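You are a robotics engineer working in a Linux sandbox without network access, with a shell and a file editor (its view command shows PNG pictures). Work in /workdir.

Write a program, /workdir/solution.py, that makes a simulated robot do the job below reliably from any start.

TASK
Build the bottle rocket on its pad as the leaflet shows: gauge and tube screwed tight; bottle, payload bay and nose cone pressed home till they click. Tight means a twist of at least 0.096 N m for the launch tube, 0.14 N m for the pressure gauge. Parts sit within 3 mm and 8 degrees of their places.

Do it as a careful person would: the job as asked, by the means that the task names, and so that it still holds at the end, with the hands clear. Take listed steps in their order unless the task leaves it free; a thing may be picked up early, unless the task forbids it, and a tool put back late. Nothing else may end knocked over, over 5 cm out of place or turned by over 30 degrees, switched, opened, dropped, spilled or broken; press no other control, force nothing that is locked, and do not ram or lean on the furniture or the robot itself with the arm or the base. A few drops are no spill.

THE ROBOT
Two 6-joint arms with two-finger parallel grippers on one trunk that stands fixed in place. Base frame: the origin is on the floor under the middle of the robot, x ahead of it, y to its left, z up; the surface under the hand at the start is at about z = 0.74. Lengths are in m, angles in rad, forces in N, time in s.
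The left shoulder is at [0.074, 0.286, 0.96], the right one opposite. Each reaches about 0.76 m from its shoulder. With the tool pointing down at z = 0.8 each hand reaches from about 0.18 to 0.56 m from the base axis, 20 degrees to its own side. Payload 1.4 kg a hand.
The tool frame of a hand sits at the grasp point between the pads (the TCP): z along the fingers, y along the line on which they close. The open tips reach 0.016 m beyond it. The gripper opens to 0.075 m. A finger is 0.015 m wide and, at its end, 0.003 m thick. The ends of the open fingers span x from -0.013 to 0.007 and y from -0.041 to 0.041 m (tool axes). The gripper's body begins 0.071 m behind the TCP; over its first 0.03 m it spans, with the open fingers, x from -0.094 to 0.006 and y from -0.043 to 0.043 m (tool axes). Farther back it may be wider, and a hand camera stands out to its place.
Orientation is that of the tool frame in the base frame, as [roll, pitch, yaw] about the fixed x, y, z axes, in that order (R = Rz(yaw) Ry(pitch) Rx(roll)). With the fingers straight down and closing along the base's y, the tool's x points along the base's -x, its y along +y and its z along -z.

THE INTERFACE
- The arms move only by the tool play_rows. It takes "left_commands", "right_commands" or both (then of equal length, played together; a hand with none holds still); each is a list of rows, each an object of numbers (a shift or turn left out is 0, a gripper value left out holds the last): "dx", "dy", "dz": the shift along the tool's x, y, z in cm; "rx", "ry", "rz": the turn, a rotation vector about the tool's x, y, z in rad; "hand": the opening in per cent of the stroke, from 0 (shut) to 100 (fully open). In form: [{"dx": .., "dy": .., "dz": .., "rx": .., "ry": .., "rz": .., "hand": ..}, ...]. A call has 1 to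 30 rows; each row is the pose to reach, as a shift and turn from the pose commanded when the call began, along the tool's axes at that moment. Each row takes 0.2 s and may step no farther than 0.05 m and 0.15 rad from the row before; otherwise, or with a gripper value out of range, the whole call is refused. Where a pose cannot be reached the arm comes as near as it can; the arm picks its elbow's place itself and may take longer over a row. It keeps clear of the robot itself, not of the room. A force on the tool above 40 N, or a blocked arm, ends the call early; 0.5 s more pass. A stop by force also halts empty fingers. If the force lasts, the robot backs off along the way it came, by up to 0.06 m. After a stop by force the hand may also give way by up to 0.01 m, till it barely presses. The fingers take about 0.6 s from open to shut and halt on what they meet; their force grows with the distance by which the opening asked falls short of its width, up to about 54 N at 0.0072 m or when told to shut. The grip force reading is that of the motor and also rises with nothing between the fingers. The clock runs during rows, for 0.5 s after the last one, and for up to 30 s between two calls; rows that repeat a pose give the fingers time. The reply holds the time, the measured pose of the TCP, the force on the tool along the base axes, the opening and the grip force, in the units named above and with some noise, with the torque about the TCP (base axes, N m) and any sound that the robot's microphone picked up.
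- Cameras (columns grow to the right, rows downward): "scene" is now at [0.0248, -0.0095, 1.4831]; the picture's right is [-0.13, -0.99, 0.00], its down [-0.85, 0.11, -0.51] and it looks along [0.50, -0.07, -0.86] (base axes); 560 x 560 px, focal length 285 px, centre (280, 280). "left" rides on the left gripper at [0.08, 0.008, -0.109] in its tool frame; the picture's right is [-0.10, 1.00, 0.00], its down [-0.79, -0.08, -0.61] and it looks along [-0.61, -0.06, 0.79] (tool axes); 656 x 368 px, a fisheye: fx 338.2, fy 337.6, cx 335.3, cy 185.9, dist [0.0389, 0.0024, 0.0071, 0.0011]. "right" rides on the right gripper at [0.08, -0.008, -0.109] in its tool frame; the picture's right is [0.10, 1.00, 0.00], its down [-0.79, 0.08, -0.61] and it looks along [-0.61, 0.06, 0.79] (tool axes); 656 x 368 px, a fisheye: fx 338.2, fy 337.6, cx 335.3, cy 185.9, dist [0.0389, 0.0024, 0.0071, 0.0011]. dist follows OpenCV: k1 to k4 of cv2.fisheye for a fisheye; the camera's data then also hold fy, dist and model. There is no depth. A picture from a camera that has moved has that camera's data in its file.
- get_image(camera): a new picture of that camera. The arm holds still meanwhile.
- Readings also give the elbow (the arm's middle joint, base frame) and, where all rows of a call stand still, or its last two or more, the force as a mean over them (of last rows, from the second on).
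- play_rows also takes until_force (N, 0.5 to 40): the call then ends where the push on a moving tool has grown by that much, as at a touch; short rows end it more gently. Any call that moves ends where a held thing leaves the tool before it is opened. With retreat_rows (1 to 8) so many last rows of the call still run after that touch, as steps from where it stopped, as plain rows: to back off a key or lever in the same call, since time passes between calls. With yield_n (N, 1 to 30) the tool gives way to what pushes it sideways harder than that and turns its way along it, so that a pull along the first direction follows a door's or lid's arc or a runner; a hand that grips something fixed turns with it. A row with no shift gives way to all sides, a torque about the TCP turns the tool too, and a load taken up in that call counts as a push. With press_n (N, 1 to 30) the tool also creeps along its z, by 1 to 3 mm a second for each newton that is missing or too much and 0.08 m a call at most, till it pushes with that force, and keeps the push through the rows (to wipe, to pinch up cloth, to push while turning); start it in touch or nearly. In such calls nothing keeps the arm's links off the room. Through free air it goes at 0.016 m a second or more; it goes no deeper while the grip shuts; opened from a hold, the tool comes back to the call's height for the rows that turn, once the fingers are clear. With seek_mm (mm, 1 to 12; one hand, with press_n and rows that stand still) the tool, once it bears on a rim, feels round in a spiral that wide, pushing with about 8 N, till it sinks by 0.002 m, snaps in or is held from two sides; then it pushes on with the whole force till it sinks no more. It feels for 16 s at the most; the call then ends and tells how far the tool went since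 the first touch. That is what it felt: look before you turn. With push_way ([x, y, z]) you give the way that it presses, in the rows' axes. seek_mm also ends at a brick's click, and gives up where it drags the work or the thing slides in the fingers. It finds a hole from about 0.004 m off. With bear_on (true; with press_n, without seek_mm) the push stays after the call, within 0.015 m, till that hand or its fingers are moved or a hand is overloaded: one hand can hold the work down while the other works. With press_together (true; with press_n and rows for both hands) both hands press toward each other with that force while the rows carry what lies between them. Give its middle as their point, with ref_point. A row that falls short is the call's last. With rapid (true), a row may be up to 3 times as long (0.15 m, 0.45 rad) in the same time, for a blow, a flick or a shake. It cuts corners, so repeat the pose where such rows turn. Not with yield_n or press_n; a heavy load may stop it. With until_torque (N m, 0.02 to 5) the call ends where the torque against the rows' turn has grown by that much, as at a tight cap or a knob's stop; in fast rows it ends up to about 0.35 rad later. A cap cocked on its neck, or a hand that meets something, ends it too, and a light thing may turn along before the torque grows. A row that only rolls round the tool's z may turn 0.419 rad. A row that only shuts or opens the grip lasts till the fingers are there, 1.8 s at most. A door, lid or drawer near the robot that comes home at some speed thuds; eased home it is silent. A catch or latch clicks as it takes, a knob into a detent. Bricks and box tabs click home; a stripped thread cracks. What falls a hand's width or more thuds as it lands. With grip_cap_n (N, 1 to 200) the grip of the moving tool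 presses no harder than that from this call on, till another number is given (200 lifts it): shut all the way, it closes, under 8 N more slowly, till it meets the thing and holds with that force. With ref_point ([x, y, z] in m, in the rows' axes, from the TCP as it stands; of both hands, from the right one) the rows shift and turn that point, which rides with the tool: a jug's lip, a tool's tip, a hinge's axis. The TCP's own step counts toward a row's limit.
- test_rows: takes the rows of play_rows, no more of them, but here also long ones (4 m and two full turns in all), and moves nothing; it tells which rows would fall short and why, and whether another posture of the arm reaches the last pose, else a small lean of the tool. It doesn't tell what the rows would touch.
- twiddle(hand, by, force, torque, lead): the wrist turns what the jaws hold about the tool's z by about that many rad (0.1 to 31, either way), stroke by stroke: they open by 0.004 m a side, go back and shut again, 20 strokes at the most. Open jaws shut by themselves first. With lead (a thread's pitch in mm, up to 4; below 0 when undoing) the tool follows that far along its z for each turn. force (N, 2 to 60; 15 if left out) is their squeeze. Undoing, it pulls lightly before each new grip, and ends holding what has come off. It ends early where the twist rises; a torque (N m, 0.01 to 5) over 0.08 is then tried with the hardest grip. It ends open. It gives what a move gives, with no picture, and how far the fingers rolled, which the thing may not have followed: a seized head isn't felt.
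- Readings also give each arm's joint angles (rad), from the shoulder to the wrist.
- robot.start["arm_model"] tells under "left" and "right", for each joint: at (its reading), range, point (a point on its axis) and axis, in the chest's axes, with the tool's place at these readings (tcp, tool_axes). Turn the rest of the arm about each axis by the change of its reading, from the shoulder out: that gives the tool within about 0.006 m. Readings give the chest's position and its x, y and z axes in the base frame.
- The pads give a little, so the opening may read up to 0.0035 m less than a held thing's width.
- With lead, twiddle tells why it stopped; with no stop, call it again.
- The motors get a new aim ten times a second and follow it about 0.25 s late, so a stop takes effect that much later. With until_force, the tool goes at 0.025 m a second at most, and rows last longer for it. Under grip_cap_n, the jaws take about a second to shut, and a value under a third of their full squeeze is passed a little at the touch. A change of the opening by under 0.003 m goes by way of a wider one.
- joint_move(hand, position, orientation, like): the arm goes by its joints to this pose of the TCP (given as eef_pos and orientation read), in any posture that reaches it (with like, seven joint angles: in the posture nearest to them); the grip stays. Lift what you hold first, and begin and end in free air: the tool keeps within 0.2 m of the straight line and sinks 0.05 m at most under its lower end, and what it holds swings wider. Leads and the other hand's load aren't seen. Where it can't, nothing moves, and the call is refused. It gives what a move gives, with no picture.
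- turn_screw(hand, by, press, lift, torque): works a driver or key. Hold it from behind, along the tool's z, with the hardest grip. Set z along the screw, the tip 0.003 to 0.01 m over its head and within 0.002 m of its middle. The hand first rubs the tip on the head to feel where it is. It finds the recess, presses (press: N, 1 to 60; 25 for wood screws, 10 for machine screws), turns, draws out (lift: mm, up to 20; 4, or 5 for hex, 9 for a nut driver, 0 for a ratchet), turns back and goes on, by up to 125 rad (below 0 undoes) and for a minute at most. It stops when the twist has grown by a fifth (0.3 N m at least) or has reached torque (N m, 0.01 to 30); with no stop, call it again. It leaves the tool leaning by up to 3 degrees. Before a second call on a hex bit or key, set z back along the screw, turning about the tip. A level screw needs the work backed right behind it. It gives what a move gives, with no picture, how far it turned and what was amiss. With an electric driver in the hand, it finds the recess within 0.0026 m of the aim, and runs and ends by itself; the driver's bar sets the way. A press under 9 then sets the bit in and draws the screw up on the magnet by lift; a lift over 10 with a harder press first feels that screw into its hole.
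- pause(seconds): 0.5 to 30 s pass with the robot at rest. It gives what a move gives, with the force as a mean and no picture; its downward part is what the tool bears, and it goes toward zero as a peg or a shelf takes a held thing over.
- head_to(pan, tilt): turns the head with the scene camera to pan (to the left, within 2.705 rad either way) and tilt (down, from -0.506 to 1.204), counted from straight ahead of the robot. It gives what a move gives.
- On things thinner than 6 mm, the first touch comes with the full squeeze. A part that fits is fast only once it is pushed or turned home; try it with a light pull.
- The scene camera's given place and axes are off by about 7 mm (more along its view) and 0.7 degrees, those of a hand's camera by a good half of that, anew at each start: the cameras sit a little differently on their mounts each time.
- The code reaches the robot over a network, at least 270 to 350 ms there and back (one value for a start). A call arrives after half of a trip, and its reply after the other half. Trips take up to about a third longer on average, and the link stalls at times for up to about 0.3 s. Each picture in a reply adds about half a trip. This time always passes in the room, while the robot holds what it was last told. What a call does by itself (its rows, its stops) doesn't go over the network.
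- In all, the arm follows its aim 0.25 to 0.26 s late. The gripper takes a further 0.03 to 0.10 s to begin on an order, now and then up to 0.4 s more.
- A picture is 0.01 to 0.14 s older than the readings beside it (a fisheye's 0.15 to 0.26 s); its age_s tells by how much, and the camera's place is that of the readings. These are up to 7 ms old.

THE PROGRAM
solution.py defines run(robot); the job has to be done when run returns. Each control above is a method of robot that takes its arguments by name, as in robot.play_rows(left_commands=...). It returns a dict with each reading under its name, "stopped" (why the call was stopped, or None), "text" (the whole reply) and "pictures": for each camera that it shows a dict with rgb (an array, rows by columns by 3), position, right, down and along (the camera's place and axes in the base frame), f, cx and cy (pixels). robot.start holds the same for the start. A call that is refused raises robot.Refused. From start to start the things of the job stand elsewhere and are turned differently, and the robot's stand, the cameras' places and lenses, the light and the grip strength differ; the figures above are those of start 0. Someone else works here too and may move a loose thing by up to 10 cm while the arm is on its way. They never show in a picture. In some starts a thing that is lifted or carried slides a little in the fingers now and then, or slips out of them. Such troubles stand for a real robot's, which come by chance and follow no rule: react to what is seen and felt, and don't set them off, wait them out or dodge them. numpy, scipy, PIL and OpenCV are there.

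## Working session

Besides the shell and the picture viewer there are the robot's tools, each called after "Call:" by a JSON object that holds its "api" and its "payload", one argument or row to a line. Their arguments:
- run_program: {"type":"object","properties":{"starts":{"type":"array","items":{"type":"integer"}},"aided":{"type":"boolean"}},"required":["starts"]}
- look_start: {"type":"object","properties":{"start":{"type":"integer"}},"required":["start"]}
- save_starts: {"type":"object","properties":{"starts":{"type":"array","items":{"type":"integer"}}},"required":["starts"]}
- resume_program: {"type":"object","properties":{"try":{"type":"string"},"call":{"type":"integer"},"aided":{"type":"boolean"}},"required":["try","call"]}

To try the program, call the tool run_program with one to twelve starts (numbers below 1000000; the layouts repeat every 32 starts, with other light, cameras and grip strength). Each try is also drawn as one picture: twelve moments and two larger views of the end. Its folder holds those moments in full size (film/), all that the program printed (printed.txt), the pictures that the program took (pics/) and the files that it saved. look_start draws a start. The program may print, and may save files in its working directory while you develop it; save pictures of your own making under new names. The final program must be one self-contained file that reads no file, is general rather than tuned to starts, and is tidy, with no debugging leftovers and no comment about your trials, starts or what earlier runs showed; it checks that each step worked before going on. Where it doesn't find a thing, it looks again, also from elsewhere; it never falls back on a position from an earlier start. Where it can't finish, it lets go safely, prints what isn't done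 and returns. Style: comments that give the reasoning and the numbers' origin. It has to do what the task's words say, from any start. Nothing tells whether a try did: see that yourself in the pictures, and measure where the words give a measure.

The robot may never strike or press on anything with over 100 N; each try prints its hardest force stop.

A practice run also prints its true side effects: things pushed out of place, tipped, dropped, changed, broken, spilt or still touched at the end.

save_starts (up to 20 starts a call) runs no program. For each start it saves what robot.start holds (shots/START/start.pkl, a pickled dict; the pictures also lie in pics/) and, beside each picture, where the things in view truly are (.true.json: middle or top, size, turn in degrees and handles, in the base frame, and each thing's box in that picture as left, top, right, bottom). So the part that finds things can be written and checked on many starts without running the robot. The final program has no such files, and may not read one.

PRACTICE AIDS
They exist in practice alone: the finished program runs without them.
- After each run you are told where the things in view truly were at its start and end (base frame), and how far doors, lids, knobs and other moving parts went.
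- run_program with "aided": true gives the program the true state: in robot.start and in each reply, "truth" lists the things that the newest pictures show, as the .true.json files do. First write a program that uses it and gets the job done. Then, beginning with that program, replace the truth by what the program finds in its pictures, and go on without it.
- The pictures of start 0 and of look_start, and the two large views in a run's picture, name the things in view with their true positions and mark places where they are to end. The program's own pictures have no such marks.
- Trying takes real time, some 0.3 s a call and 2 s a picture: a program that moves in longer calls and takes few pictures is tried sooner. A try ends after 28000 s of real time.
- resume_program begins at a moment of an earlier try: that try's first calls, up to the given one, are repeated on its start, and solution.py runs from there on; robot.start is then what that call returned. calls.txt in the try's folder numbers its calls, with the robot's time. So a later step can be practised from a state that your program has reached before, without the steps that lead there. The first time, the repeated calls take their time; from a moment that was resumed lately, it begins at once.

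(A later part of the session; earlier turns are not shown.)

```bash
cd /workdir && wc -l src/*.py dev.py && cat src/a_base.py src/j_plan.py
```

```text
   140 src/a_base.py
   164 src/b_shape.py
   119 src/c_parts.py
    71 src/d_arm_model.py
   176 src/e_world.py
   240 src/f_view.py
   300 src/g_sight.py
   149 src/h_space.py
   108 src/i_arm.py
   321 src/j_plan.py
   131 src/k_scout.py
   230 src/l_hands.py
   237 src/m_job.py
    86 dev.py
  2472 total
import contextlib
import dataclasses
import functools
import itertools
import math
import operator
from dataclasses import dataclass

import cv2
import numpy as np
from scipy.sparse.csgraph import dijkstra
from scipy.spatial import ConvexHull
from scipy.spatial.distance import cdist
from scipy.spatial.transform import Rotation

MM = 1e-3
DEG = math.pi / 180
TURN = 2 * math.pi
TABLE = 0.74
UP = np.array([0.0, 0.0, 1.0])


class Trouble(Exception):
    """A step did not go as planned; it may be tried again."""


class Dropped(Trouble):
    """What was held is no longer in the hand."""


# ---------------------------------------------------------------------------
# Rigid motions, as 4 x 4 matrices (most helpers take stacks of them too)
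# ---------------------------------------------------------------------------

def frame(p=(0, 0, 0), R=np.eye(3)):
    p = np.asarray(p, float)
    T = np.zeros(np.broadcast_shapes(p.shape[:-1], R.shape[:-2]) + (4, 4))
    T[..., :3, :3], T[..., :3, 3], T[..., 3, 3] = R, p, 1
    return T


def rot(w):
    """The rotation matrix of a rotation vector."""
    x, y, z = w
    a = math.sqrt(x * x + y * y + z * z) + 1e-12
    K = np.array([[0, -z, y], [z, 0, -x], [-y, x, 0]]) / a
    return np.eye(3) + math.sin(a) * K + (1 - math.cos(a)) * K @ K


def rot_about(k, a):
    i, j = (k + 1) % 3, (k + 2) % 3
    R = np.zeros(np.shape(a) + (3, 3))
    R[..., k, k] = 1
    R[..., i, i] = R[..., j, j] = np.cos(a)
    R[..., j, i] = np.sin(a)
    R[..., i, j] = -R[..., j, i]
    return R


rot_x, rot_y, rot_z = (functools.partial(rot_about, k) for k in range(3))


def rotvec(R):
    return Rotation.from_matrix(R[..., :3, :3]).as_rotvec()


def inv(T):
    R = T[..., :3, :3].swapaxes(-1, -2)
    return frame(-(R @ T[..., :3, 3:])[..., 0], R)


def carry(T, points):
    points = np.asarray(points, float)
    if points.ndim == 1:
        return T[..., :3, :3] @ points + T[..., :3, 3]
    return points @ T[..., :3, :3].swapaxes(-1, -2) + T[..., None, :3, 3]


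def nudged(T, d):
    """T shifted by d[:3] and turned about its own origin by d[3:], both in the outer axes."""
    return frame(T[..., :3, 3] + d[:3], rot(d[3:]) @ T[..., :3, :3])


def offset(A, B):
    """The d for which nudged(A, d) is B."""
    return np.r_[B[:3, 3] - A[:3, 3], rotvec(B[:3, :3] @ A[:3, :3].T)]


def shifted(T, d):
    return frame(T[..., :3, 3] + d, T[..., :3, :3])


def swung(T, centre, R):
    """T turned by R about a point."""
    return frame(centre - R @ centre, R) @ T


def norm(v):
    return np.sqrt((np.asarray(v) ** 2).sum(-1))


def unit(v):
    return v / (norm(v)[..., None] + 1e-12)


def wrap(a, period=TURN):
    return (a + period / 2) % period - period / 2


def heading(v):
    return np.arctan2(v[..., 1], v[..., 0])


def level(a):
    return np.stack([np.cos(a), np.sin(a), np.zeros_like(a)], -1)


def lean(T):
    return math.acos(np.clip(T[2, 2], -1, 1))


def onto(a, b):
    """The smallest rotation that takes the direction a to b."""
    axis = np.cross(a, b)
    return rot(unit(axis) * math.atan2(norm(axis), np.dot(a, b)))


def twists(axes, points):
    """Columns (shift of the world's origin, turn) of unit turns about the given lines."""
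    return np.hstack([np.cross(points, axes), axes]).T


def pose_twists(origin, axes=np.eye(3)):
    """The twists of three shifts along, and three turns about, the columns of axes."""
    return np.hstack([np.vstack([axes, np.zeros((3, 3))]), twists(axes.T, origin)])


def six(*values):
    """Three lengths in mm and three angles in degrees, in m and rad."""
    return np.array(values) * np.repeat([MM, DEG], 3)


# ---------------------------------------------------------------------------
# Choosing grips, and routes for a thing that one grip can't take all the way
# ---------------------------------------------------------------------------

@dataclass
class Grip:
    pose: np.ndarray    # the tool in the thing's frame
    point: np.ndarray   # the middle between the pads, in the thing's frame
    width: float        # the opening that is read when the thing is held
    opening: float      # the opening with which the fingers pass over it
    back: float         # how far the tool draws back along its z to be clear of it
    cost: float


# Where each kind is best held, in mm: the point's x and height, the way that the tool leans
# (degrees), how far toward the fingertips the point lies from the TCP, the least height of the tips
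# (they stay over the table and over the rim of what the part sinks into), the part's width there,
# and the lean that suits best.
HOLDS = dict(
    gauge=[(0, 22, 0, 5, 9, 40, 10)],
    tube=[(0, 80, 0, 3, 60, 20, 10)],
    seal=[(0, 4, 0, 12, 0.5, 33, 10)],
    collar=[(0, 40, 0, 3, 20, 48, 15)],
    can=[(0, 52, 45, 4, 30, 61, 20)],
    fin=[(30, 42, 180, 3, 20, 4, 20), (35, 37, 180, 3, 20, 4, -10), (27, 40, 0, 3, 20, 4, -40)],
    bottle=[(0, 115, 0, 3, 80, 52, 30)],
    bay=[(0, 14, 0, 5, 3, 60, 15)],
    ballast=[(0, 13.5, 0, 12.5, 10.3, 43, 10)],
    chute=[(0, 22, 0, 5, 9, 27, 15)],
    nose=[(0, 36, 0, 8, 12, 59, 20)])
# Other places by which a part can be held if it has fallen or is hard to get at: the point's x and
# height, the axes of a tool that would come straight down there, and the width.
ODD_HOLDS = dict(
    gauge=[(0, z, DOWN, width) for z, width in ((17, 40), (25, 40), (6, 23))],
    tube=[(0, z, DOWN, 20) for z in (25, 47, 75)],
    seal=[(0, z, DOWN, 33) for z in (3, 5)],
    collar=[(0, z, DOWN, 48) for z in (12, 26, 41)],
    can=[(0, z, rot_z(45 * DEG) @ DOWN, 61) for z in (9, 31, 55)],
    fin=[(22, 30, DOWN, 4), (42, 18, DOWN, 4), (27.5, 8, rot_z(TURN / 4) @ DOWN, 55),
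         (27.5, 16, rot_z(TURN / 4) @ DOWN, 55), (6, 32, rot_x(TURN / 4), 64)],
    bottle=[(0, z, DOWN, 52) for z in (72, 95, 120)],
    bay=[(0, z, DOWN, width) for z, width in ((6, 60), (19, 60), (29, 52))],
    ballast=[(0, z, DOWN, 43) for z in (4, 9, 14)],
    chute=[(0, z, DOWN, 27) for z in (8, 17, 26)],
    nose=[(0, z, DOWN, 59) for z in (10, 26, 42)])
# The squeeze in N: gentle for what is hollow or soft, hard for the thin tube that has to be screwed.
SQUEEZE = dict(gauge=20, tube=45, seal=4, collar=10, can=15, fin=20, bottle=12, bay=20, ballast=20,
               chute=10, nose=15)


def tried_grip(kind, pose, point, width, spare, cost):
    """A list with that grip, if the hand then touches the thing with its pads alone."""
    shape = SHAPES[kind]
    balls = placed(pose, hand_balls((width + 3) * MM))
    back = np.clip(0.028 - carry(inv(pose), shape.corners)[:, 2].min(), 0.04, 0.085)
    # The pads give by about 1 mm; the bottle and the seal give a little themselves.
    read = width - dict(bottle=3, seal=2.7, fin=0.4, tube=2).get(kind, 0.8)
    grip = Grip(pose, point, read * MM, min((width + spare) * MM, STROKE), back, cost)
    return [grip] if (shape.distance(balls[:, :3]) - balls[:, 3]).min() > 0 else []


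@functools.cache
def good_grips(kind):
    grips = []
    tips = np.array([(x, 0, FINGER[0, 0]) for x in FINGER[0, 1:3]]) * MM
    for (x, z, facing, depth, lowest, width, best), tilt in itertools.product(HOLDS[kind], range(-40, 71, 10)):
        # A shallow grip is taken nearer to the corner of the tips that hangs lowest.
        within = np.array([4 * math.sin(tilt * DEG) * (depth > 10), 0, depth]) * MM
        point = np.array([x, 0, z]) * MM
        pose = frame(point, pointing(facing * DEG, tilt * DEG)) @ frame(-within)
        pose[2, 3] += max(0, lowest * MM - carry(pose, tips)[:, 2].min())
        grips += tried_grip(kind, pose, point, width, 16, min(0.5 * ((tilt - best) / 40) ** 2, 1.5))
    return grips


@functools.cache
def odd_grips(kind):
    """Grips from all sides, out to the very tips; a round part holds even a little short of its middle."""
    grips = []
    for (x, z, axes, width), tilt in itertools.product(ODD_HOLDS[kind], range(-175, 181, 5)):
        pads = [(0, 4, 0), (0, 9, 0.3), (0, 12.5, 0.8), (4, 13, 1.2), (-3.5, 13, 1.2)]
        if kind != 'fin' and 30 < tilt < 70:
            pads += [(aside, 15 + 0.08 * width, 3) for aside in (-4, 0)]
        point = np.array([x, 0, z]) * MM
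        off_centre = norm(point - SHAPES[kind].centre) / 0.04
        for aside, depth, cost in pads * (tilt % 15 == 0 or 40 < tilt < 60):
            pose = frame(point, axes @ rot_y(tilt * DEG)) @ frame([-aside * MM, 0, -depth * MM])
            grips += tried_grip(kind, pose, point, width, 9, 1.5 + cost + off_centre)
    return grips


def likenesses(kind):
    """The turns about its own axis that make no difference to a thing."""
    return np.arange(0, TURN, dict(fin=TURN, can=TURN / 4).get(kind, SPIN_STEP))


def spun(T, angle):
    return T @ frame(R=rot_z(angle))


SPIN_STEP = 10 * DEG
LIFT = 0.03         # takes any part out of its holder


@dataclass
class Station:
    """A pose in which a thing is taken or left, and what that costs with each arm and grip."""
    pose: np.ndarray
    cost: np.ndarray    # by arm and grip
    spin: np.ndarray    # by arm and grip: the best turn of the thing about its own axis
    base: Thing = None  # what it rests on there
    giver: Arm = None   # for a station in the air: the arm that hands the thing to the other


class Router:
    """Plans how one thing gets from where it is to where it belongs."""

    def __init__(self, world, thing, held_by=None, odd=False):
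        """held_by is the grip in which the thing is now. With odd, odd grips may be used to take it."""
        self.world, self.thing, self.in_hand = world, thing, bool(held_by)
        extra = []
        if held_by:
            extra = [dataclasses.replace(held_by, pose=inv(thing.local), cost=0)]
        elif odd:
            self.grips = odd_grips(thing.kind)
            costs = self.source().cost + [grip.cost for grip in self.grips]
            best = {}       # for each arm and each way of the tool
            for arm, i in zip(*np.unravel_index(np.argsort(costs, None)[:np.isfinite(costs).sum()], costs.shape)):
                best.setdefault((arm, *self.grips[i].pose[:3, 1:3].ravel().round(2)), i)
            extra = [self.grips[i] for i in set(best.values())]
        self.grips = good_grips(thing.kind) + extra

    def costs(self, poses, rise=LIFT, ignore=()):
        """What it costs each arm to hold the thing at some poses with each grip, to draw back from
        there, and to lift it. The cost grows from 0 as a joint nears its end or the hand an obstacle."""
        grips = self.grips
        tools = poses[..., None, :, :] @ np.array([grip.pose for grip in grips])
        back = tools @ frame([[0, 0, -grip.back] for grip in grips])
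        gaps = np.broadcast_to([grip.opening for grip in grips], tools.shape[:-2])
        costs = np.full((2, *gaps.shape), np.inf)
        for arm, cost in zip(self.world.arms, costs):
            space = Space(self.world, arm, [self.thing, *ignore], other_arm=False)
            q = arm.solve(np.array([tools, back, shifted(tools, rise * UP)]))
            # Near a straight elbow, a few mm more of reach take a great deal of its range.
            margin = np.minimum(slack(q), 0.5 * (q[..., 2] - 0.45)).min(0)
            able = (margin > 0.02) & (tools[..., 2, 2] < 0.5)
            if able.any():
                q = q[:, able]
                room = np.min([space.clearance(k, gaps[able], grazing=True) for k in q], 0)
                cost[able] = (np.where(room > 0.001, (np.maximum(0.012 - room, 0) / 0.007) ** 2, np.inf)
                              + (np.maximum(0.3 - margin[able], 0) / 0.2) ** 2
                              + 0.3 * (q[0, :, 4] - TURN / 4) ** 2 + 0.08 * q[0, :, 5] ** 2)
        return costs

    def station(self, pose, base=None, rise=LIFT, spins=None, to_turn=False):
        """With to_turn, the hand should be able to go on clockwise from there."""
        spins = likenesses(self.thing.kind) if spins is None else spins
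        costs = self.costs(spun(pose, spins), rise)
        if to_turn:
            easy = costs < costs.min((0, 1, 2)) + 3
            run = np.cumprod([np.roll(easy, k, 1) for k in range(1, 16)], 0).sum(0) * SPIN_STEP
            costs += 1.5 / (run + 0.3)
        return Station(pose, costs.min(1), spins[costs.argmin(1)], base)

    def source(self):
        pose = self.thing.pose()
        if self.in_hand:
            cost = np.full((2, len(self.grips)), np.inf)
            cost[self.world.arms.index(self.thing.parent), -1] = 0
            return Station(pose, cost, cost)
        return self.station(pose)

    def spots(self):
        """Some free places on the table, well within the area in which things have stood."""
        world, thing = self.world, self.thing
        hull = ConvexHull(np.array(world.footprint)).equations
        points = grid(np.subtract(*AREA), (np.array(AREA[1]) / 0.01).astype(int), 0.02).reshape(-1, 2)
        points = points[(points @ hull[:, :2].T + hull[:, 2]).max(1) < 0]
        points = np.c_[points, np.full(len(points), TABLE)]
        solids = Space(world, world.arms[0], [thing]).solids
        room = np.min([shape.distance(carry(T, points + z * UP))
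                       for T, shape in solids for z in (0.01, 0.06)], 0)
        spots = []
        for i in np.argsort(-np.minimum(room, 0.09) + 0.02 * points[:, 0]):
            if room[i] > thing.shape.high[0] + 0.02 and all(norm(points[i] - p) > 0.055 for p in spots):
                spots.append(points[i])
        return spots[:24]

    def relays(self):
        """Ever more places where the thing might be set down for a new grip."""
        world, kind = self.world, self.thing.kind
        yield []
        if kind == 'fin':
            rack = world.parts['rack']
            taken = [fin.place() for fin in world.fins if fin.known() and fin.parent not in world.arms]
            yield [self.station(T, rack) for T in rack.pose() @ np.array(RACK_SLOTS)
                   if all(norm(T[:3, 3] - p) > 0.02 for p in taken)]
        spots, step = self.spots(), dict(fin=45, can=30).get(kind, 360)
        spins = likenesses(kind)[::1 if step < 360 else 2]
        yield [self.station(frame(p, rot_z(yaw * DEG)), spins=spins)
               for p in spots for yaw in range(0, 90 if kind == 'can' else 360, step)]
        arms = np.arange(2)[:, None] + np.zeros(len(self.grips))
        yield [Station(None, np.where(arms == i, HANDOVER_COST, np.inf), arms * 0, giver=arm)
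               for i, arm in enumerate(world.arms)]

    def route(self, goals):
        """The first leg of the cheapest route to one of some stations."""
        stations = [self.source(), *goals]
        for more in self.relays():
            stations += more
            leg = self.first_leg(stations, len(goals))
            if leg.cost < 2 * LEG_COST + 1.5:
                return leg
        while leg.end and leg.end.giver:
            leg.meeting = self.meeting(leg.arm, leg.grip, leg.then)
            if leg.meeting:
                break
            leg.end.cost[self.world.arms.index(leg.arm), [grip is leg.grip for grip in self.grips]] = np.inf
            leg = self.first_leg(stations, len(goals))
        return leg

    def first_leg(self, stations, goals):
        """Of the cheapest route from the first station to one of the next so many."""
        price = np.array([grip.cost / 2 for grip in self.grips])
        only_good = np.where(np.arange(len(price)) < len(good_grips(self.thing.kind)), 0, np.inf)
        arrive = np.float32([station.cost + price for station in stations])
        leave = np.float32([np.where(self.world.arms[0] is s.giver, [[np.inf], [0]], [[0], [np.inf]]) + price
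                            if s.giver else s.cost + price for s in stations])
        leave[1:] += only_good
        legs = np.array([(arrive + cost).min((1, 2)) for cost in leave]) + LEG_COST
        legs[1:1 + goals] = np.inf
        total, before = dijkstra(np.where(legs < np.inf, legs, 0), indices=0, return_predecessors=True)
        stops = [1 + total[1:1 + goals].argmin()]
        if total[stops[0]] == np.inf:
            return Leg(np.inf)
        while before[stops[0]]:
            stops.insert(0, before[stops[0]])
        at = np.unravel_index((leave[0] + arrive[stops[0]]).argmin(), leave[0].shape)
        end, then, goal = (stations[stop] for stop in (stops[0], stops[:2][-1], stops[-1]))
        return Leg(total[stops[-1]], self.world.arms[at[0]], self.grips[at[1]], stations[0].spin[at],
                   end, end.spin[at], then, goal)

    def meeting(self, giver, held_by, then):
        """How an arm can hand the thing to the other, for the way on to a station: the pose of the
        giver's tool, and the taker's grip with its turn about the thing's axis. None if it can't."""
        taker = self.world.arms[self.world.arms[0] is giver]
        theirs = placed(held_by.pose, hand_balls(np.array([held_by.width, held_by.opening])))
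        theirs = np.vstack([*theirs, theirs[1] - [*held_by.pose[:3, 2] * 0.02, 0]])
        takes = []
        for grip, onward in zip(good_grips(self.thing.kind), then.cost[self.world.arms.index(taker)]):
            for spin in likenesses(self.thing.kind)[::3 if self.thing.kind != 'can' else 1] if onward < np.inf else ():
                pose = spun(np.eye(4), spin) @ grip.pose
                own = np.vstack([placed(pose @ frame([0, 0, -back]), hand_balls(gap))
                                 for back, gap in ((0, grip.width), (0, grip.opening), (0.02, grip.opening))])
                room = room_between(own, theirs)
                if room > 0.002:
                    takes.append((grip, spin, inv(held_by.pose) @ pose,
                                  grip.cost + onward + (max(0.012 - room, 0) / 0.007) ** 2))
        if not takes:
            return None
        tools = np.array([frame(place, pointing(-giver.side * yaw * DEG, tilt * DEG) @ rot_z(roll * DEG))
                          for place in MEETING_PLACES for yaw in (20, 45, 70, 95) for tilt in (15, 40, 65, 90)
                          for roll in range(-120, 121, 30)])
        q = giver.solve(tools)
        tools, q = tools[slack(q) > 0.15], q[slack(q) > 0.15]
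        meets = tools[:, None] @ np.array([take[2] for take in takes])
        r = taker.solve(np.array([meets, meets @ frame([0, 0, -0.08])]))
        margin = np.minimum(slack(r).min(0), slack(q)[:, None])
        costs = (np.where(margin > 0.1, (np.maximum(0.5 - margin, 0) / 0.3) ** 2, np.inf)
                 + [take[3] for take in takes] + 5 * tools[:, None, 2, 3])
        spaces = [Space(self.world, arm, [self.thing], other_arm=False) for arm in (giver, taker)]
        for i, j in zip(*np.unravel_index(np.argsort(costs, None)[:min(np.isfinite(costs).sum(), 300)], costs.shape)):
            links = link_balls(giver.chain(q[i])[0]), link_balls(taker.chain(r[0, i, j])[0])
            hands = placed(tools[i], BODY_BALLS), placed(meets[i, j], BODY_BALLS)
            if min(spaces[0].clearance(q[i:i + 1], STROKE).min(), spaces[1].clearance(r[:, i, j], STROKE).min(),
                   room_between(np.vstack([links[0], hands[0]]), links[1]),
                   room_between(links[0], hands[1])) > 0.02:
                return tools[i], *takes[j][:2]
        return None

    def swing(self, angle):
        """How best to take hold of the thing to turn it about its axis: the arm, the grip, the turn
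        of the thing at which to begin, and how much of angle is done in one stroke."""
        thing, step = self.thing, math.copysign(SPIN_STEP, angle)
        around = np.arange(0, TURN, SPIN_STEP)
        costs = self.costs(spun(thing.pose(), around), 0)
        starts = np.rint(likenesses(thing.kind) / SPIN_STEP).astype(int)
        count = min(math.ceil(angle / step), 18)
        ahead = costs[:, (starts + np.arange(count + 1)[:, None] * int(np.sign(angle))) % len(around)]
        # What rides on the thing turns with the hand, so it need only be missed at the start.
        riders = self.world.group(thing)[1:]
        for (i, start), (j, grip) in itertools.product(enumerate(starts), enumerate(self.grips * bool(riders))):
            balls = placed(spun(thing.pose(), around[start]) @ grip.pose, hand_balls(grip.opening))
            room = min((r.shape.distance(carry(inv(r.pose()), balls[:, :3])) - balls[:, 3]).min() for r in riders)
            ahead[:, :, i, j] += np.inf if room < 0.001 else (max(0.008 - room, 0) / 0.005) ** 2
        done = np.minimum(np.arange(1, count + 1) * SPIN_STEP, abs(angle))
        worst = np.maximum.accumulate(ahead, 1)[:, 1:]
        total = worst + [grip.cost for grip in self.grips] + (1.5 * min(abs(angle), 3) / done)[:, None, None]
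        a, n, i, j = np.unravel_index(total.argmin(), total.shape)
        if total[a, n, i, j] == np.inf:
            raise Trouble(f'no way to turn the {thing.kind}')
        return self.world.arms[a], self.grips[j], around[starts[i]], math.copysign(done[n], angle)


@dataclass
class Leg:
    cost: float             # of the whole route
    arm: Arm = None
    grip: Grip = None
    taken_at: float = 0     # the turn about the thing's own axis with which the grip is taken
    end: Station = None
    left_at: float = 0      # the same where it is left
    then: Station = None    # the station after that
    goal: Station = None
    meeting: tuple = None   # if the leg ends in the air: see Router.meeting()


LEG_COST, HANDOVER_COST = 2.5, 1.5
MEETING_PLACES = [(x, y, z) for x in (0.33, 0.42) for y in (-0.1, 0.1) for z in (0.93, 1.06)]
```

```bash
cd /workdir && cat src/k_scout.py src/m_job.py
```

```text
# ---------------------------------------------------------------------------
# Looking and moving about
# ---------------------------------------------------------------------------

class Scout:
    def __init__(self, robot):
        self.robot = robot
        self.world = World(robot.start, functools.partial(Arm, robot))
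        self.arms, self.parts = self.world.arms, self.world.parts

    def look(self, arm, *focus, widely=False):
        picture = self.robot.get_image(camera=arm.name)['pictures'][arm.name]
        return self.world.study(picture, arm.camera, focus, widely)

    def look_closely(self, *focus):
        """Look with each hand that is out over the table."""
        scores = {}
        for arm in self.arms:
            if not arm.parked:
                self.look(arm, *focus)
                scores.update({t: max(s, scores.get(t, -1)) for t, s in self.world.scores.items()})
        self.world.scores = scores

    def other(self, arm):
        return self.arms[self.arms[0] is arm]

    def look_from_above(self):
        for arm in self.arms:
            self.park(arm)
        picture = self.robot.get_image(camera='scene')['pictures']['scene']
        self.world.head.local = camera_pose(picture)
        return self.world.study(picture, self.world.head_camera)

    def travel(self, arm, T):
        """Go to T by a clear way, the other arm having made room."""
        self.park(self.other(arm))
        self.move(arm, T)

    def move(self, arm, T):
        space = Space(self.world, arm, loaded=True)
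        gap = max(arm.gap, arm.opening)
        q = space.path(arm.reach([T])[0], gap)
        arm.lead = np.array([0, 0, SAG, 0, 0, 0])
        if not arm.follow(q, np.clip(0.005 + 1.2 * space.clearance(q, gap), 0.008, 0.045)):
            raise Trouble(f'the {arm.name} arm was stopped: {arm.stopped}')

    def park(self, arm):
        if not arm.parked:
            self.move(arm, self.post(arm, 65, 0.27, 1.0, 10, 65))
            arm.parked = True

    @staticmethod
    def post(arm, bearing, out, z, tilt, facing):
        """A pose by bearing and distance from the shoulder; degrees count to the arm's own side."""
        place = shoulder(arm.side) + out * level(arm.side * bearing * DEG)
        return frame([*place[:2], z], pointing(arm.side * facing * DEG, tilt * DEG))

    def lend_an_eye(self, arm, thing, moves):
        """Bring the other hand's camera to where it sees a held thing's foot across the view of
        the holding hand, which tells depth poorly. It leaves room for some moves of that hand."""
        helper, foot = self.other(arm), thing.place()
        way, far, dip, aside, tilt = np.array(list(itertools.product(
            np.arange(0, 360, 15) * DEG, (0.2, 0.25, 0.3, 0.36), np.array([15, 25, 35, 45]) * DEG,
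            np.array([-35, 0, 35]) * DEG, np.array([10, 22, 34, 46]) * DEG))).T
        rays = np.cos(dip)[:, None] * level(way) - np.sin(dip)[:, None] * UP
        tools = frame(foot - far[:, None] * rays, pointing(way + aside, tilt)) @ frame(-helper.camera.local[:3, 3])
        x, y, z = np.einsum('nij,ni->jn', (tools @ helper.camera.local)[:, :3, :3], rays)
        across, down = abs(np.arctan2(x, z)) / DEG, np.arctan2(y, z) / DEG
        # The fingers fill the middle of the picture's lower half.
        shown = (across < 38) & (down > -20) & (down < np.where(across > 26, 8, -9))
        q = helper.solve(tools)
        able = shown & (slack(q) > 0.15)
        rays, far, tools, q = rays[able], far[able], tools[able], q[able]
        if not len(q):
            return
        space = Space(self.world, helper)
        space.other = np.vstack([space.other + [*move, 0] for move in (np.zeros(3), *moves)])
        worth = norm(np.cross(rays, unit(foot - arm.camera.place()))) / (far + 0.1)
        bodies = arm.bodies(helper.camera) + [(t.shape, t.pose(), t) for t in self.world.things
                                              if t.known() and t is not thing]
        points, best = carry(thing.pose(), thing.shape.skin), []
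        for i in np.argsort(-worth):
            if len(best) < 25 and space.clearance(q[i:i + 1], helper.gap)[0] > 0.025:
                eye = (tools[i] @ helper.camera.local)[:3, 3]
                hidden = cast(bodies, eye, unit(points - eye))[0] < norm(points - eye) - 0.003
                best.append((worth[i] * (1 - hidden.mean()), i))
        for worth, i in sorted(best)[:-4:-1]:
            with contextlib.suppress(Trouble):
                note(f'helper worth {worth:.1f} far {far[i]}') #DEV
                return self.move(helper, tools[i])

    def survey(self):
        """Find everything. Seeing the same things from many postures also tells the arms' errors."""
        world = self.world
        self.polls = {} #DEV
        self.robot.head_to(pan=0, tilt=0.95)
        views = [self.look_from_above()]
        for arm, post in itertools.product(self.arms, SURVEY):
            for kind in LANDMARKS:
                if not self.parts[kind].found:
                    world.find(self.parts[kind], views[-1:], SURE, fallen=False)
            self.travel(arm, self.post(arm, *post))
            views.append(self.look(arm, widely=True))
        for kind in TELLTALES:
            if kind in self.parts and self.parts[kind].parent is None:
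                world.find(self.parts[kind], views, SEEN / 2, fallen=False)
                self.polls[kind] = world.polls #DEV

    def seek(self, thing):
        """Find a thing that is not where it was: from above, then from ever more sides."""
        views = [self.look_from_above()]
        last = thing.last_place if thing.last_place is not None else self.parts['pad'].place()
        posts = sorted(((arm, self.post(arm, *post)) for arm in self.arms for post in SURVEY),
                       key=lambda p: norm(carry(p[1], [-0.08, 0, 0.2]) - last))
        for arm, T in posts:
            try:
                self.travel(arm, shifted(T, 0.02 * UP))
            except Trouble:
                continue
            views.append(self.look(arm))
            if len(views) % 2 and self.world.find(thing, views, SEEN if len(views) < 12 else SEEN / 2):
                return
        raise Trouble(f'the {thing.kind} is not to be seen')


SAG = 0.003
LANDMARKS = ('pad', 'rack', 'stand', 'can', 'collar', 'nose')
SURVEY = [(45, 0.2, 0.97, 0, 20), (15, 0.38, 0.97, 4, -60), (-30, 0.43, 0.97, 12, -55),
          (0, 0.36, 1.0, 28, -5), (-15, 0.32, 0.97, 0, 10), (-45, 0.2, 0.97, 0, 5)]


# ---------------------------------------------------------------------------
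# The job
# ---------------------------------------------------------------------------

# The leaflet's steps: the part, its base, the height of its seat over the base's foot, and its fit.
STEPS = [('gauge', 'stud', 0, Fit(0.0115, 0.0115, 0.0015, rests=0.006)),
         ('tube', 'socket', 0.004, Fit(0.016, 0.016, 0.0015, rests=0.006)),
         ('seal', 'tube', 0.016, Fit(0.079, 0.079, 0.001, rests=0.007, push=0)),
         ('collar', 'tube', -0.004, Fit(0.028, 0.099, 0.0012)),
         ('can', 'collar', 0.038, Fit(0.008, 0.061, 0.0012)),
         *[('fin', 'can', 0, Fit(0.0443, 0.052, 0.0006, push=0))] * 4,
         ('bottle', 'tube', 0.024, Fit(0.071, 0.073, 0.001, push=7, snaps=True)),
         ('bay', 'bottle', 0.117, Fit(0.022, 0.022, 0.001, push=7, snaps=True)),
         ('ballast', 'bay', 0.0245, Fit(0.008, 0.008, 0.0015, push=1)),
         ('chute', 'ballast', 0.013, Fit(0.005, 0.007, 0.0015, push=1)),
         ('nose', 'bay', 0.024, Fit(0.0086, 0.0475, 0.001, push=7, snaps=True))]
PITCH = 0.002
THREADS = dict(gauge=0.4, tube=0.28)
ANY_TURN = np.arange(0, TURN, SPIN_STEP)


class Job(Hands):
    def __init__(self, robot):
        super().__init__(robot)
        self.turning = None     # the seat of a part that is being turned on its base

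    def work(self):
        self.survey()
        for number, step in enumerate(STEPS):
            if done(self, number, step[0]): continue #DEV
            mark(self) #DEV
            self.persist(self.add, *step)
            if step[0] == 'fin' and not self.free_rails():
                self.persist(self.square_fins)
        for arm in self.arms:
            self.park(arm)

    def persist(self, task, *arguments):
        for _ in range(8):
            try:
                return task(*arguments)
            except Trouble as trouble:
                note('TROUBLE', trouble) #DEV
                last = trouble
                with contextlib.suppress(Trouble):
                    self.recover(trouble)
        raise last

    def recover(self, trouble):
        """Get the hands free of whatever went wrong."""
        thing, turning, self.turning = self.held(), self.turning, None
        if not thing:
            return
        arm = thing.parent
        if turning:
            self.let_go(turning)
        elif self.holds(thing) and not isinstance(trouble, Dropped):
            arm.ease()
            self.watch(thing)
        else:
            self.world.lose(thing)
            arm.grip(self.grip.opening)

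    def add(self, kind, base_kind, height, fit):
        """Fetch a part, by way of other places if need be, and fit it."""
        base = self.parts[base_kind]
        thing = self.held() or self.parts.get(kind) or self.next_fin()
        note(f'=== {kind}') #DEV
        for _ in range(12):
            in_hand = thing.parent in self.arms
            if not thing.known():
                self.seek(thing)
            if kind in THREADS and thing.parent is base:
                return self.screw(Seat(thing, base, frame(height * UP), fit))
            if in_hand:
                self.unseat(thing, base, height, fit)
            router = Router(self.world, thing, dataclasses.replace(self.grip, pose=inv(thing.local), cost=0) if in_hand else None)
            rise = fit.clear + HOVER
            if kind == 'fin':
                goals = [router.station(base.pose() @ rail, base, rise) for rail in self.free_rails()]
                if not in_hand and self.turn_can(router, goals, rise):
                    continue
            else:
                goals = [router.station(base.pose() @ frame(height * UP), base, rise, ANY_TURN, kind in THREADS)]
            leg = router.route(goals)
            if leg.cost == np.inf:
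                raise Trouble(f'no way to bring the {kind} to its place')
            note(f'leg {leg.cost:.1f} {leg.arm.name} tilt {math.degrees(math.acos(-leg.grip.pose[2, 2])):.0f}', 'goal' if leg.end is leg.goal else leg.end.pose[:3, 3] * 100) #DEV
            if not in_hand:
                self.take(thing, leg.arm, leg.grip, leg.taken_at)
                self.lift(thing)
                continue
            on = leg.end.base
            seat = Seat(thing, on, spun(inv(on.pose()) @ leg.end.pose if on else leg.end.pose, leg.left_at),
                        fit if leg.end is leg.goal else INTO_RACK if on else SET_DOWN)
            leg.arm.heard = ''
            self.lower(seat)
            if seat.fit is fit and kind in THREADS:
                return self.screw(seat)
            self.let_go(seat)
            if seat.fit is fit:
                return self.confirm(seat, fit.snaps and 'snap' in leg.arm.heard)
        raise Trouble(f'the {kind} has been set down time and again')

    def unseat(self, thing, base, height, fit):
        """Lift a held part clear, if it is still on its base from an attempt that failed."""
        seats = RAILS if thing.kind == 'fin' else [frame(height * UP)]
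        for seat in seats:
            *aside, up = carry(inv(base.pose() @ seat), thing.place())
            if norm(aside) < 0.025 and -0.01 < up < fit.clear + 0.01:
                self.lift(thing, fit.clear + HOVER - up)

    def confirm(self, seat, felt=False):
        """Count a part as built if it shows in its seat, or has been felt to be fast there."""
        thing, there = seat.thing, seat.there()
        note(f'confirm {thing.kind}', there[:3, 3] * 1e3, 'lean %.1f' % (lean(there) / DEG)) #DEV
        shows = self.world.scores.get(thing, 1) > 0.1 and abs(there[2, 3]) < 0.003 and lean(there) < 6 * DEG
        if not (shows or felt):
            raise Trouble(f'the {thing.kind} does not sit in its place')
        thing.put(seat.base, spun(seat.local, heading(there[:3, 0])), six(0.4, 0.4, 0.6, 0.4, 0.4, 1))
        thing.built = True

    def screw(self, seat):
        """Turn a part clockwise, stroke by stroke, until two strokes running find it tight."""
        thing = seat.thing
        note(f'=== screw {thing.kind}') #DEV
        if thing.parent in self.arms:
            self.turning = seat
            self.park(self.other(thing.parent))
            self.stroke(seat, self.room_to_turn(thing))
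            self.turning = None
            self.let_go(seat)
            mark(self) #DEV
        arm, grip, spin, angle = Router(self.world, thing).swing(-TURN)
        self.turning = seat
        self.take(thing, arm, grip, spin)
        total, was_tight = 0, False
        while True:
            went, tight = self.stroke(seat, angle)
            total -= went
            note(f'total {total / TURN:.2f}') #DEV
            self.leave(seat)
            if tight and was_tight or total > 5 * TURN:
                break
            was_tight = tight
            arm.follow(self.arc(arm, thing.pose() @ grip.pose, thing.pose(), -went), 0.02)
            self.look(arm, thing)
            note('height %.1f' % (1e3 * seat.height())) #DEV
            arm.settle(spun(thing.pose(), -went) @ grip.pose)
            self.shut(thing, arm, grip, -went)
        self.turning = None
        self.draw_back(arm, thing)
        if not tight:
            raise Trouble(f'the {thing.kind} does not get tight')
        self.confirm(seat, total > 1.2 * TURN)

    def stroke(self, seat, angle):
        """Turn a held part by up to angle. Returns how far it went, and whether it is tight."""
        arm, axis = seat.thing.parent, seat.base.pose()
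        start = shifted(arm.tool, -0.003 * UP)
        free = arm.follow(self.arc(arm, start, axis, angle, -angle / TURN * PITCH), 0.012, until_torque=0.15)
        went = stop = self.turned(start, arm.tool, angle / 2)
        note(f'stroke {went:.2f} of {angle:.2f} M', (arm.moment * 100), 'F', arm.force, 'lag %.0f' % (arm.roll_lag() * 1e3)) #DEV
        if free:
            return went, False
        arm.lead[3:] = 0
        aim, upright = went, -arm.tool[2, 2]
        while aim > max(angle - 0.1, stop - 0.7):
            aim -= 0.05 if arm.roll_lag() < 0.015 else 0.025
            arm.line(shifted(swung(start, axis[:3, 3], rot_z(aim)), aim / TURN * PITCH * UP))
            went = self.turned(start, arm.tool, angle / 2)
            note(f'  step {aim:.3f} {went:.3f} M', (arm.moment * 100), 'F', arm.force, 'lag %.0f' % (arm.roll_lag() * 1e3)) #DEV
            if arm.roll_lag() > 0.01 + 0.09 * THREADS[seat.thing.kind] * upright:
                return went, True
        return went, False

    def room_to_turn(self, thing):
        router = Router(self.world, thing, dataclasses.replace(self.grip, pose=inv(thing.local)))
        costs = router.costs(spun(thing.pose(), -np.arange(1, 19) * SPIN_STEP), 0)[self.arms.index(thing.parent), :, -1]
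        return -SPIN_STEP * max(np.cumprod(costs < costs[0] + 2.5).sum(), 1)

    def free_rails(self):
        taken = [fin.local[:3, 3] for fin in self.world.fins if fin.built]
        return [rail for rail in RAILS if all(norm(rail[:3, 3] - p) > 0.02 for p in taken)]

    def next_fin(self):
        """The nearest comes first, which leaves its slot free for passing on the far ones."""
        return min((fin for fin in self.world.fins if not fin.built),
                   key=lambda fin: fin.place()[0] if fin.known() else -1)

    def turn_can(self, router, goals, rise):
        """Turn the can, if a free rail is then much easier to reach. Returns whether it was."""
        can, rails = self.parts['can'], self.free_rails()
        saved, options = can.local, list(goals)
        askew = heading((inv(self.parts['pad'].pose()) @ can.pose())[:3, 0])
        for facing in np.arange(0, TURN, 15 * DEG) - askew:
            turn, rail = min(((wrap(facing - heading(rail[:3, 0])), rail) for rail in rails), key=lambda p: abs(p[0]))
            can.local = spun(saved, turn)
            station = router.station(can.pose() @ rail, can, rise)
            station.cost += 1 + 0.2 * abs(turn) + 0.3 * (abs(wrap(askew + turn, TURN / 4)) > 0.1)
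            station.turn = turn
            options.append(station)
        can.local = saved
        turn = getattr(router.route(options).goal, 'turn', 0)
        if abs(turn) > 0.1:
            self.rotate_can(turn)
        return abs(turn) > 0.1

    def rotate_can(self, angle):
        can, collar = self.parts['can'], self.parts['collar']
        seat = Seat(can, collar, frame(0.038 * UP), None)
        note(f'turn can {angle / DEG:.0f}') #DEV
        while abs(angle) > 1.5 * DEG:
            arm, grip, spin, part = Router(self.world, can).swing(angle)
            self.turning = seat
            self.take(can, arm, grip, spin)
            start = arm.tool
            arm.follow(self.arc(arm, start, collar.pose(), part), 0.012)
            arm.settle(swung(start, collar.place(), rot_z(part)))
            angle -= self.turned(start, arm.tool, part)
            self.turning = None
            self.let_go(seat)
            self.confirm(seat)

    def square_fins(self):
        for _ in range(3):
            askew = wrap(heading((inv(self.parts['pad'].pose()) @ self.parts['can'].pose())[:3, 0]), TURN / 4)
            note(f'askew {askew / DEG:.1f}') #DEV
            if abs(askew) < 2 * DEG:
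                return
            self.rotate_can(-askew)


def run(robot):
    Job(robot).work()
```

```bash
cd /workdir && cat src/l_hands.py
```

```text
# ---------------------------------------------------------------------------
# Taking, lowering, turning and letting go
# ---------------------------------------------------------------------------

@dataclass
class Fit:
    """How a part goes onto its base. Heights are those of its foot over its seat, in m."""
    mouth: float        # where the close fit begins
    clear: float        # where it is above everything
    play: float         # how far off it may be at the mouth and still go in
    rests: float = 0    # where the hand leaves off lowering it
    push: float = 3     # the force, in N, with which it is pressed down there
    snaps: bool = False


SET_DOWN, INTO_RACK = Fit(0.011, 0.004, 0.004, push=1), Fit(0.009, 0.009, 0.0015, push=1)
HOVER = 0.018


@dataclass
class Seat:
    """The place that a thing is to take: at local on a base, or in the room if there is none."""
    thing: Thing
    base: Thing
    local: np.ndarray
    fit: Fit
    aside: np.ndarray = 0       # where it is being tried, counted from where it seems to be

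    def pose(self):
        return self.base.pose() @ self.local if self.base else self.local

    def there(self):
        """The thing's pose, counted from the seat."""
        return inv(self.pose()) @ self.thing.pose()

    def height(self):
        return self.there()[2, 3]

    def tool(self, height):
        """Where the tool is when the thing that it holds is so high over the seat."""
        return shifted(self.pose() @ frame(height * UP), self.aside) @ inv(self.thing.local)

    def guesses(self):
        """Offsets at which to try the thing: the likeliest first, and each beyond the others' play."""
        yield np.zeros(3)
        J = pose_twists(-self.thing.place())[:2] @ self.thing.jacobian()
        if self.base:
            J -= pose_twists(-self.thing.place())[:2] @ self.base.jacobian()
        variances, ways = np.linalg.eigh(J @ self.thing.state.P @ J.T + (0.5 * MM) ** 2 * np.eye(2))
        steps = np.array(list(itertools.product(range(-3, 4), repeat=2))) * 1.4 * self.fit.play
        for step in steps[np.argsort(norm(steps / np.sqrt(variances)))][:11]:
            yield np.r_[ways @ step, 0]


class Hands(Scout):
    def __init__(self, robot):
        super().__init__(robot)
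        self.grip = None    # the grip that was taken last

    def held(self):
        return next((thing for thing in self.world.things if thing.parent in self.arms), None)

    def holds(self, thing):
        return abs(thing.parent.gap - self.grip.width) < dict(fin=0.002).get(thing.kind, 0.003)

    def check_hold(self, thing):
        if not self.holds(thing):
            raise Trouble(f'the {thing.kind} is not well between the fingers'
                          + f' {thing.parent.gap:.4f}' #DEV
                          )

    def take(self, thing, arm, grip, spin):
        """Close the hand on a thing. It is looked at on the way, as it may have been moved."""
        planned = thing.pose()

        def aim(back):
            return spun(thing.pose(), spin) @ grip.pose @ frame([0, 0, -back])

        arm.opening = grip.opening
        self.travel(arm, aim(grip.back))
        for back in (grip.back, 0):
            self.look(arm, thing)
            if not thing.known() or self.world.scores.get(thing, 1) < 0.1:
                if thing.known() and not thing.built:
                    self.world.lose(thing)
                raise Trouble(f'the {thing.kind} is not where it was')
            if norm(offset(planned, thing.pose()) / six(15, 15, 15, 20, 20, 20)) > 1:
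                raise Trouble(f'the {thing.kind} has moved')
            if back:
                arm.settle(aim(back), 0.002, 0.004, 2)
                arm.line(aim(0.012))
                arm.trim(aim(0.012))
            arm.settle(aim(0), pace=0.004)
        self.shut(thing, arm, grip, spin)

    def shut(self, thing, arm, grip, spin):
        # The rubber seal has to stay round, so the fingers stop as soon as they hold it.
        arm.grip(grip.width if thing.kind == 'seal' else 0, SQUEEZE[thing.kind])
        # The pads centre the thing between them and square it to their faces.
        seen, meant = inv(arm.tool) @ spun(thing.pose(), spin), inv(grip.pose)
        point = carry(meant, grip.point)
        local = shifted(swung(meant, point, rot_y(offset(meant, seen)[4])),
                        (carry(seen, grip.point) - point) * [1, 0, 1])
        for rider in self.world.things:
            if rider.parent is thing:
                rider.local = frame(R=rot_z(-spin)) @ rider.local
        thing.put(arm, local, six(1, 0.4, 1, 0.7, 2, 0.7), point)
        self.grip = grip
        note(f'gap {arm.gap * 1e3:.1f}') #DEV
        self.check_hold(thing)

    def watch(self, thing, base=None):
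        """Look at a held thing, and at its base. It may have slid up or down the pads, or tipped."""
        self.check_hold(thing)
        up = thing.parent.tool[2, :3]
        thing.blur(six(0.2, 0.1, 0.6, 0.1, 0.7, 0.1), carry(thing.local, self.grip.point),
                   rot_y(math.atan2(up[0], up[2])))
        self.look_closely(thing, *[base] * bool(base))
        if self.world.scores.get(thing, 1) < UNSEEN:
            raise Dropped(f'the {thing.kind} does not show between the fingers')
        if base and not base.known():
            raise Trouble(f'the {base.kind} is not where it was')

    def lift(self, thing, height=LIFT):
        arm = thing.parent
        arm.line(shifted(arm.tool, (height + 2 * SAG) * UP), 0.01)
        self.watch(thing)

    def lower(self, seat):
        """Bring a held thing over its seat and down into it. Where it meets a rim, it is lifted
        off and tried a little to one side: the joints stick too much for it to be rubbed in."""
        thing, fit, arm = seat.thing, seat.fit, seat.thing.parent
        self.travel(arm, seat.tool(fit.clear + HOVER))
        self.watch(thing, seat.base)
        for height in np.linspace(fit.clear + 0.012, min(fit.mouth, fit.clear) + 0.008,
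                                  2 + int(abs(fit.clear - fit.mouth) / 0.02)):
            arm.line(seat.tool(height))
            arm.trim(seat.tool(height))
        if seat.base:
            down = (fit.rests - seat.height()) * UP
            self.lend_an_eye(arm, thing, [down, down - self.grip.back * arm.tool[:3, 2], 0.02 * UP])
        for seat.aside in seat.guesses():
            if seat.base:
                self.align(seat)
            if self.sink(seat):
                return
            # On turning back, the joints' friction swallows some 8 mm of the command.
            arm.line(seat.tool(fit.mouth + 0.017), 0.01)
            arm.line(seat.tool(fit.mouth + 0.008))
        raise Trouble(f'the {thing.kind} does not go in')

    def align(self, seat):
        """Steer the thing's foot over the mouth, sinking all the while so that no joint turns back."""
        thing, fit, arm = seat.thing, seat.fit, seat.thing.parent
        for i, height in enumerate((0.007, 0.006, 0.005, 0.004, 0.0035, 0.003, 0.003, 0.003)):
            if i in (0, 2):
                self.watch(thing, seat.base)
            arm.line(seat.tool(fit.mouth + height))
            miss = (seat.tool(seat.height()) @ thing.local)[:2, 3] - thing.place()[:2]
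            if i > 1 and norm(miss) < min(0.4 * fit.play, 0.0005):
                break
            arm.trim(seat.tool(fit.mouth + height), [0.8, 0.8, 0, 0.4, 0.4, 0.4], thing.place())
        note(f'aligned {thing.kind} in {i} aside', seat.aside * 1e3, 'miss', miss * 1e3, 'turn', offset(arm.tool, seat.tool(0))[3:] / DEG, 'h %.1f' % (seat.height() * 1e3)) #DEV

    def sink(self, seat):
        """Lower the thing while it follows, then press it. Returns whether it has gone all the way."""
        thing, fit, arm = seat.thing, seat.fit, seat.thing.parent
        for height in [*np.arange(fit.mouth - 0.007, fit.rests, -0.009), fit.rests - 0.002]:
            arm.line(seat.tool(height), 0.006)
            note(f'  to {height * 1e3:.1f} h {seat.height() * 1e3:.1f} off', offset(seat.tool(seat.height()), arm.tool) / six(*[1] * 6), 'F', arm.force, arm.heard) #DEV
            if seat.height() > height + 0.005:
                break
        if seat.height() > max(fit.mouth - 0.004, fit.rests + 0.003):
            return False
        for _ in range(10):
            before = seat.height()
            if before < fit.rests + 0.002 and not fit.push:
                break
            arm.press(seat.tool(before), thing.place(), fit.push if before < fit.rests + 0.008 and fit.push else 4)
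            note(f'  press h {seat.height() * 1e3:.1f} off', offset(seat.tool(seat.height()), arm.tool) / six(*[1] * 6), 'F', arm.force, arm.heard) #DEV
            if seat.height() > before - 0.0015:
                break
        return self.click_home(seat) if fit.snaps else seat.height() < fit.rests + 0.004

    def click_home(self, seat):
        """Press a part ever harder until it has clicked and is down. Returns whether it is.

        A pull would tell nothing: the rocket stands loose on its tube and would come along."""
        thing, arm = seat.thing, seat.thing.parent
        for force in (11, 16, 22):
            if seat.height() > 0.012 or 'snap' in arm.heard and seat.height() < 0.0015:
                break
            arm.press(seat.tool(seat.height()), thing.place(), force)
            note(f'  click {force} h {seat.height() * 1e3:.1f} F', arm.force, arm.heard) #DEV
        return seat.height() < (0.006 if 'snap' in arm.heard else 0.002)

    def let_go(self, seat):
        """Open the hand, draw it back, and see where the thing has come to rest."""
        arm = seat.thing.parent
        arm.ease()
        self.leave(seat)
        self.draw_back(arm, seat.thing)

    def draw_back(self, arm, thing):
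        arm.line(arm.tool @ frame([0, 0, -self.grip.back]), 0.012)
        self.look_closely(thing)

    def leave(self, seat):
        """Open the hand. The thing is taken to stay upright over its seat, turned as it was held."""
        there = seat.there()
        seat.thing.parent.grip(self.grip.opening)
        if seat.base:
            shift, sigma = max(there[2, 3], 0) / 2 * UP, six(0.8, 0.8, 4, 1.5, 1.5, 1.5)
        else:
            shift, sigma = seat.local[:3, :3] @ there[:3, 3] * [1, 1, 0], six(2, 2, 0.1, 0, 0, 2)
        seat.thing.put(seat.base, spun(shifted(seat.local, shift), heading(there[:3, 0])), sigma)

    @staticmethod
    def arc(arm, start, axis, angle, sink=0.0):
        """The joint readings that swing the tool from start about the z of axis, sinking on the way."""
        shares = np.linspace(0, 1, int(abs(angle) / 0.05) + 2)[1:]
        return arm.reach([shifted(swung(start, axis[:3, 3], rot(axis[:3, 2] * angle * k)), -sink * k * UP)
                          for k in shares])

    @staticmethod
    def turned(start, end, about):
        """The turn about the upright from one pose to another; it is taken to be near about."""
        return wrap(heading((end @ inv(start))[:3, 0]) - about) + about
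```

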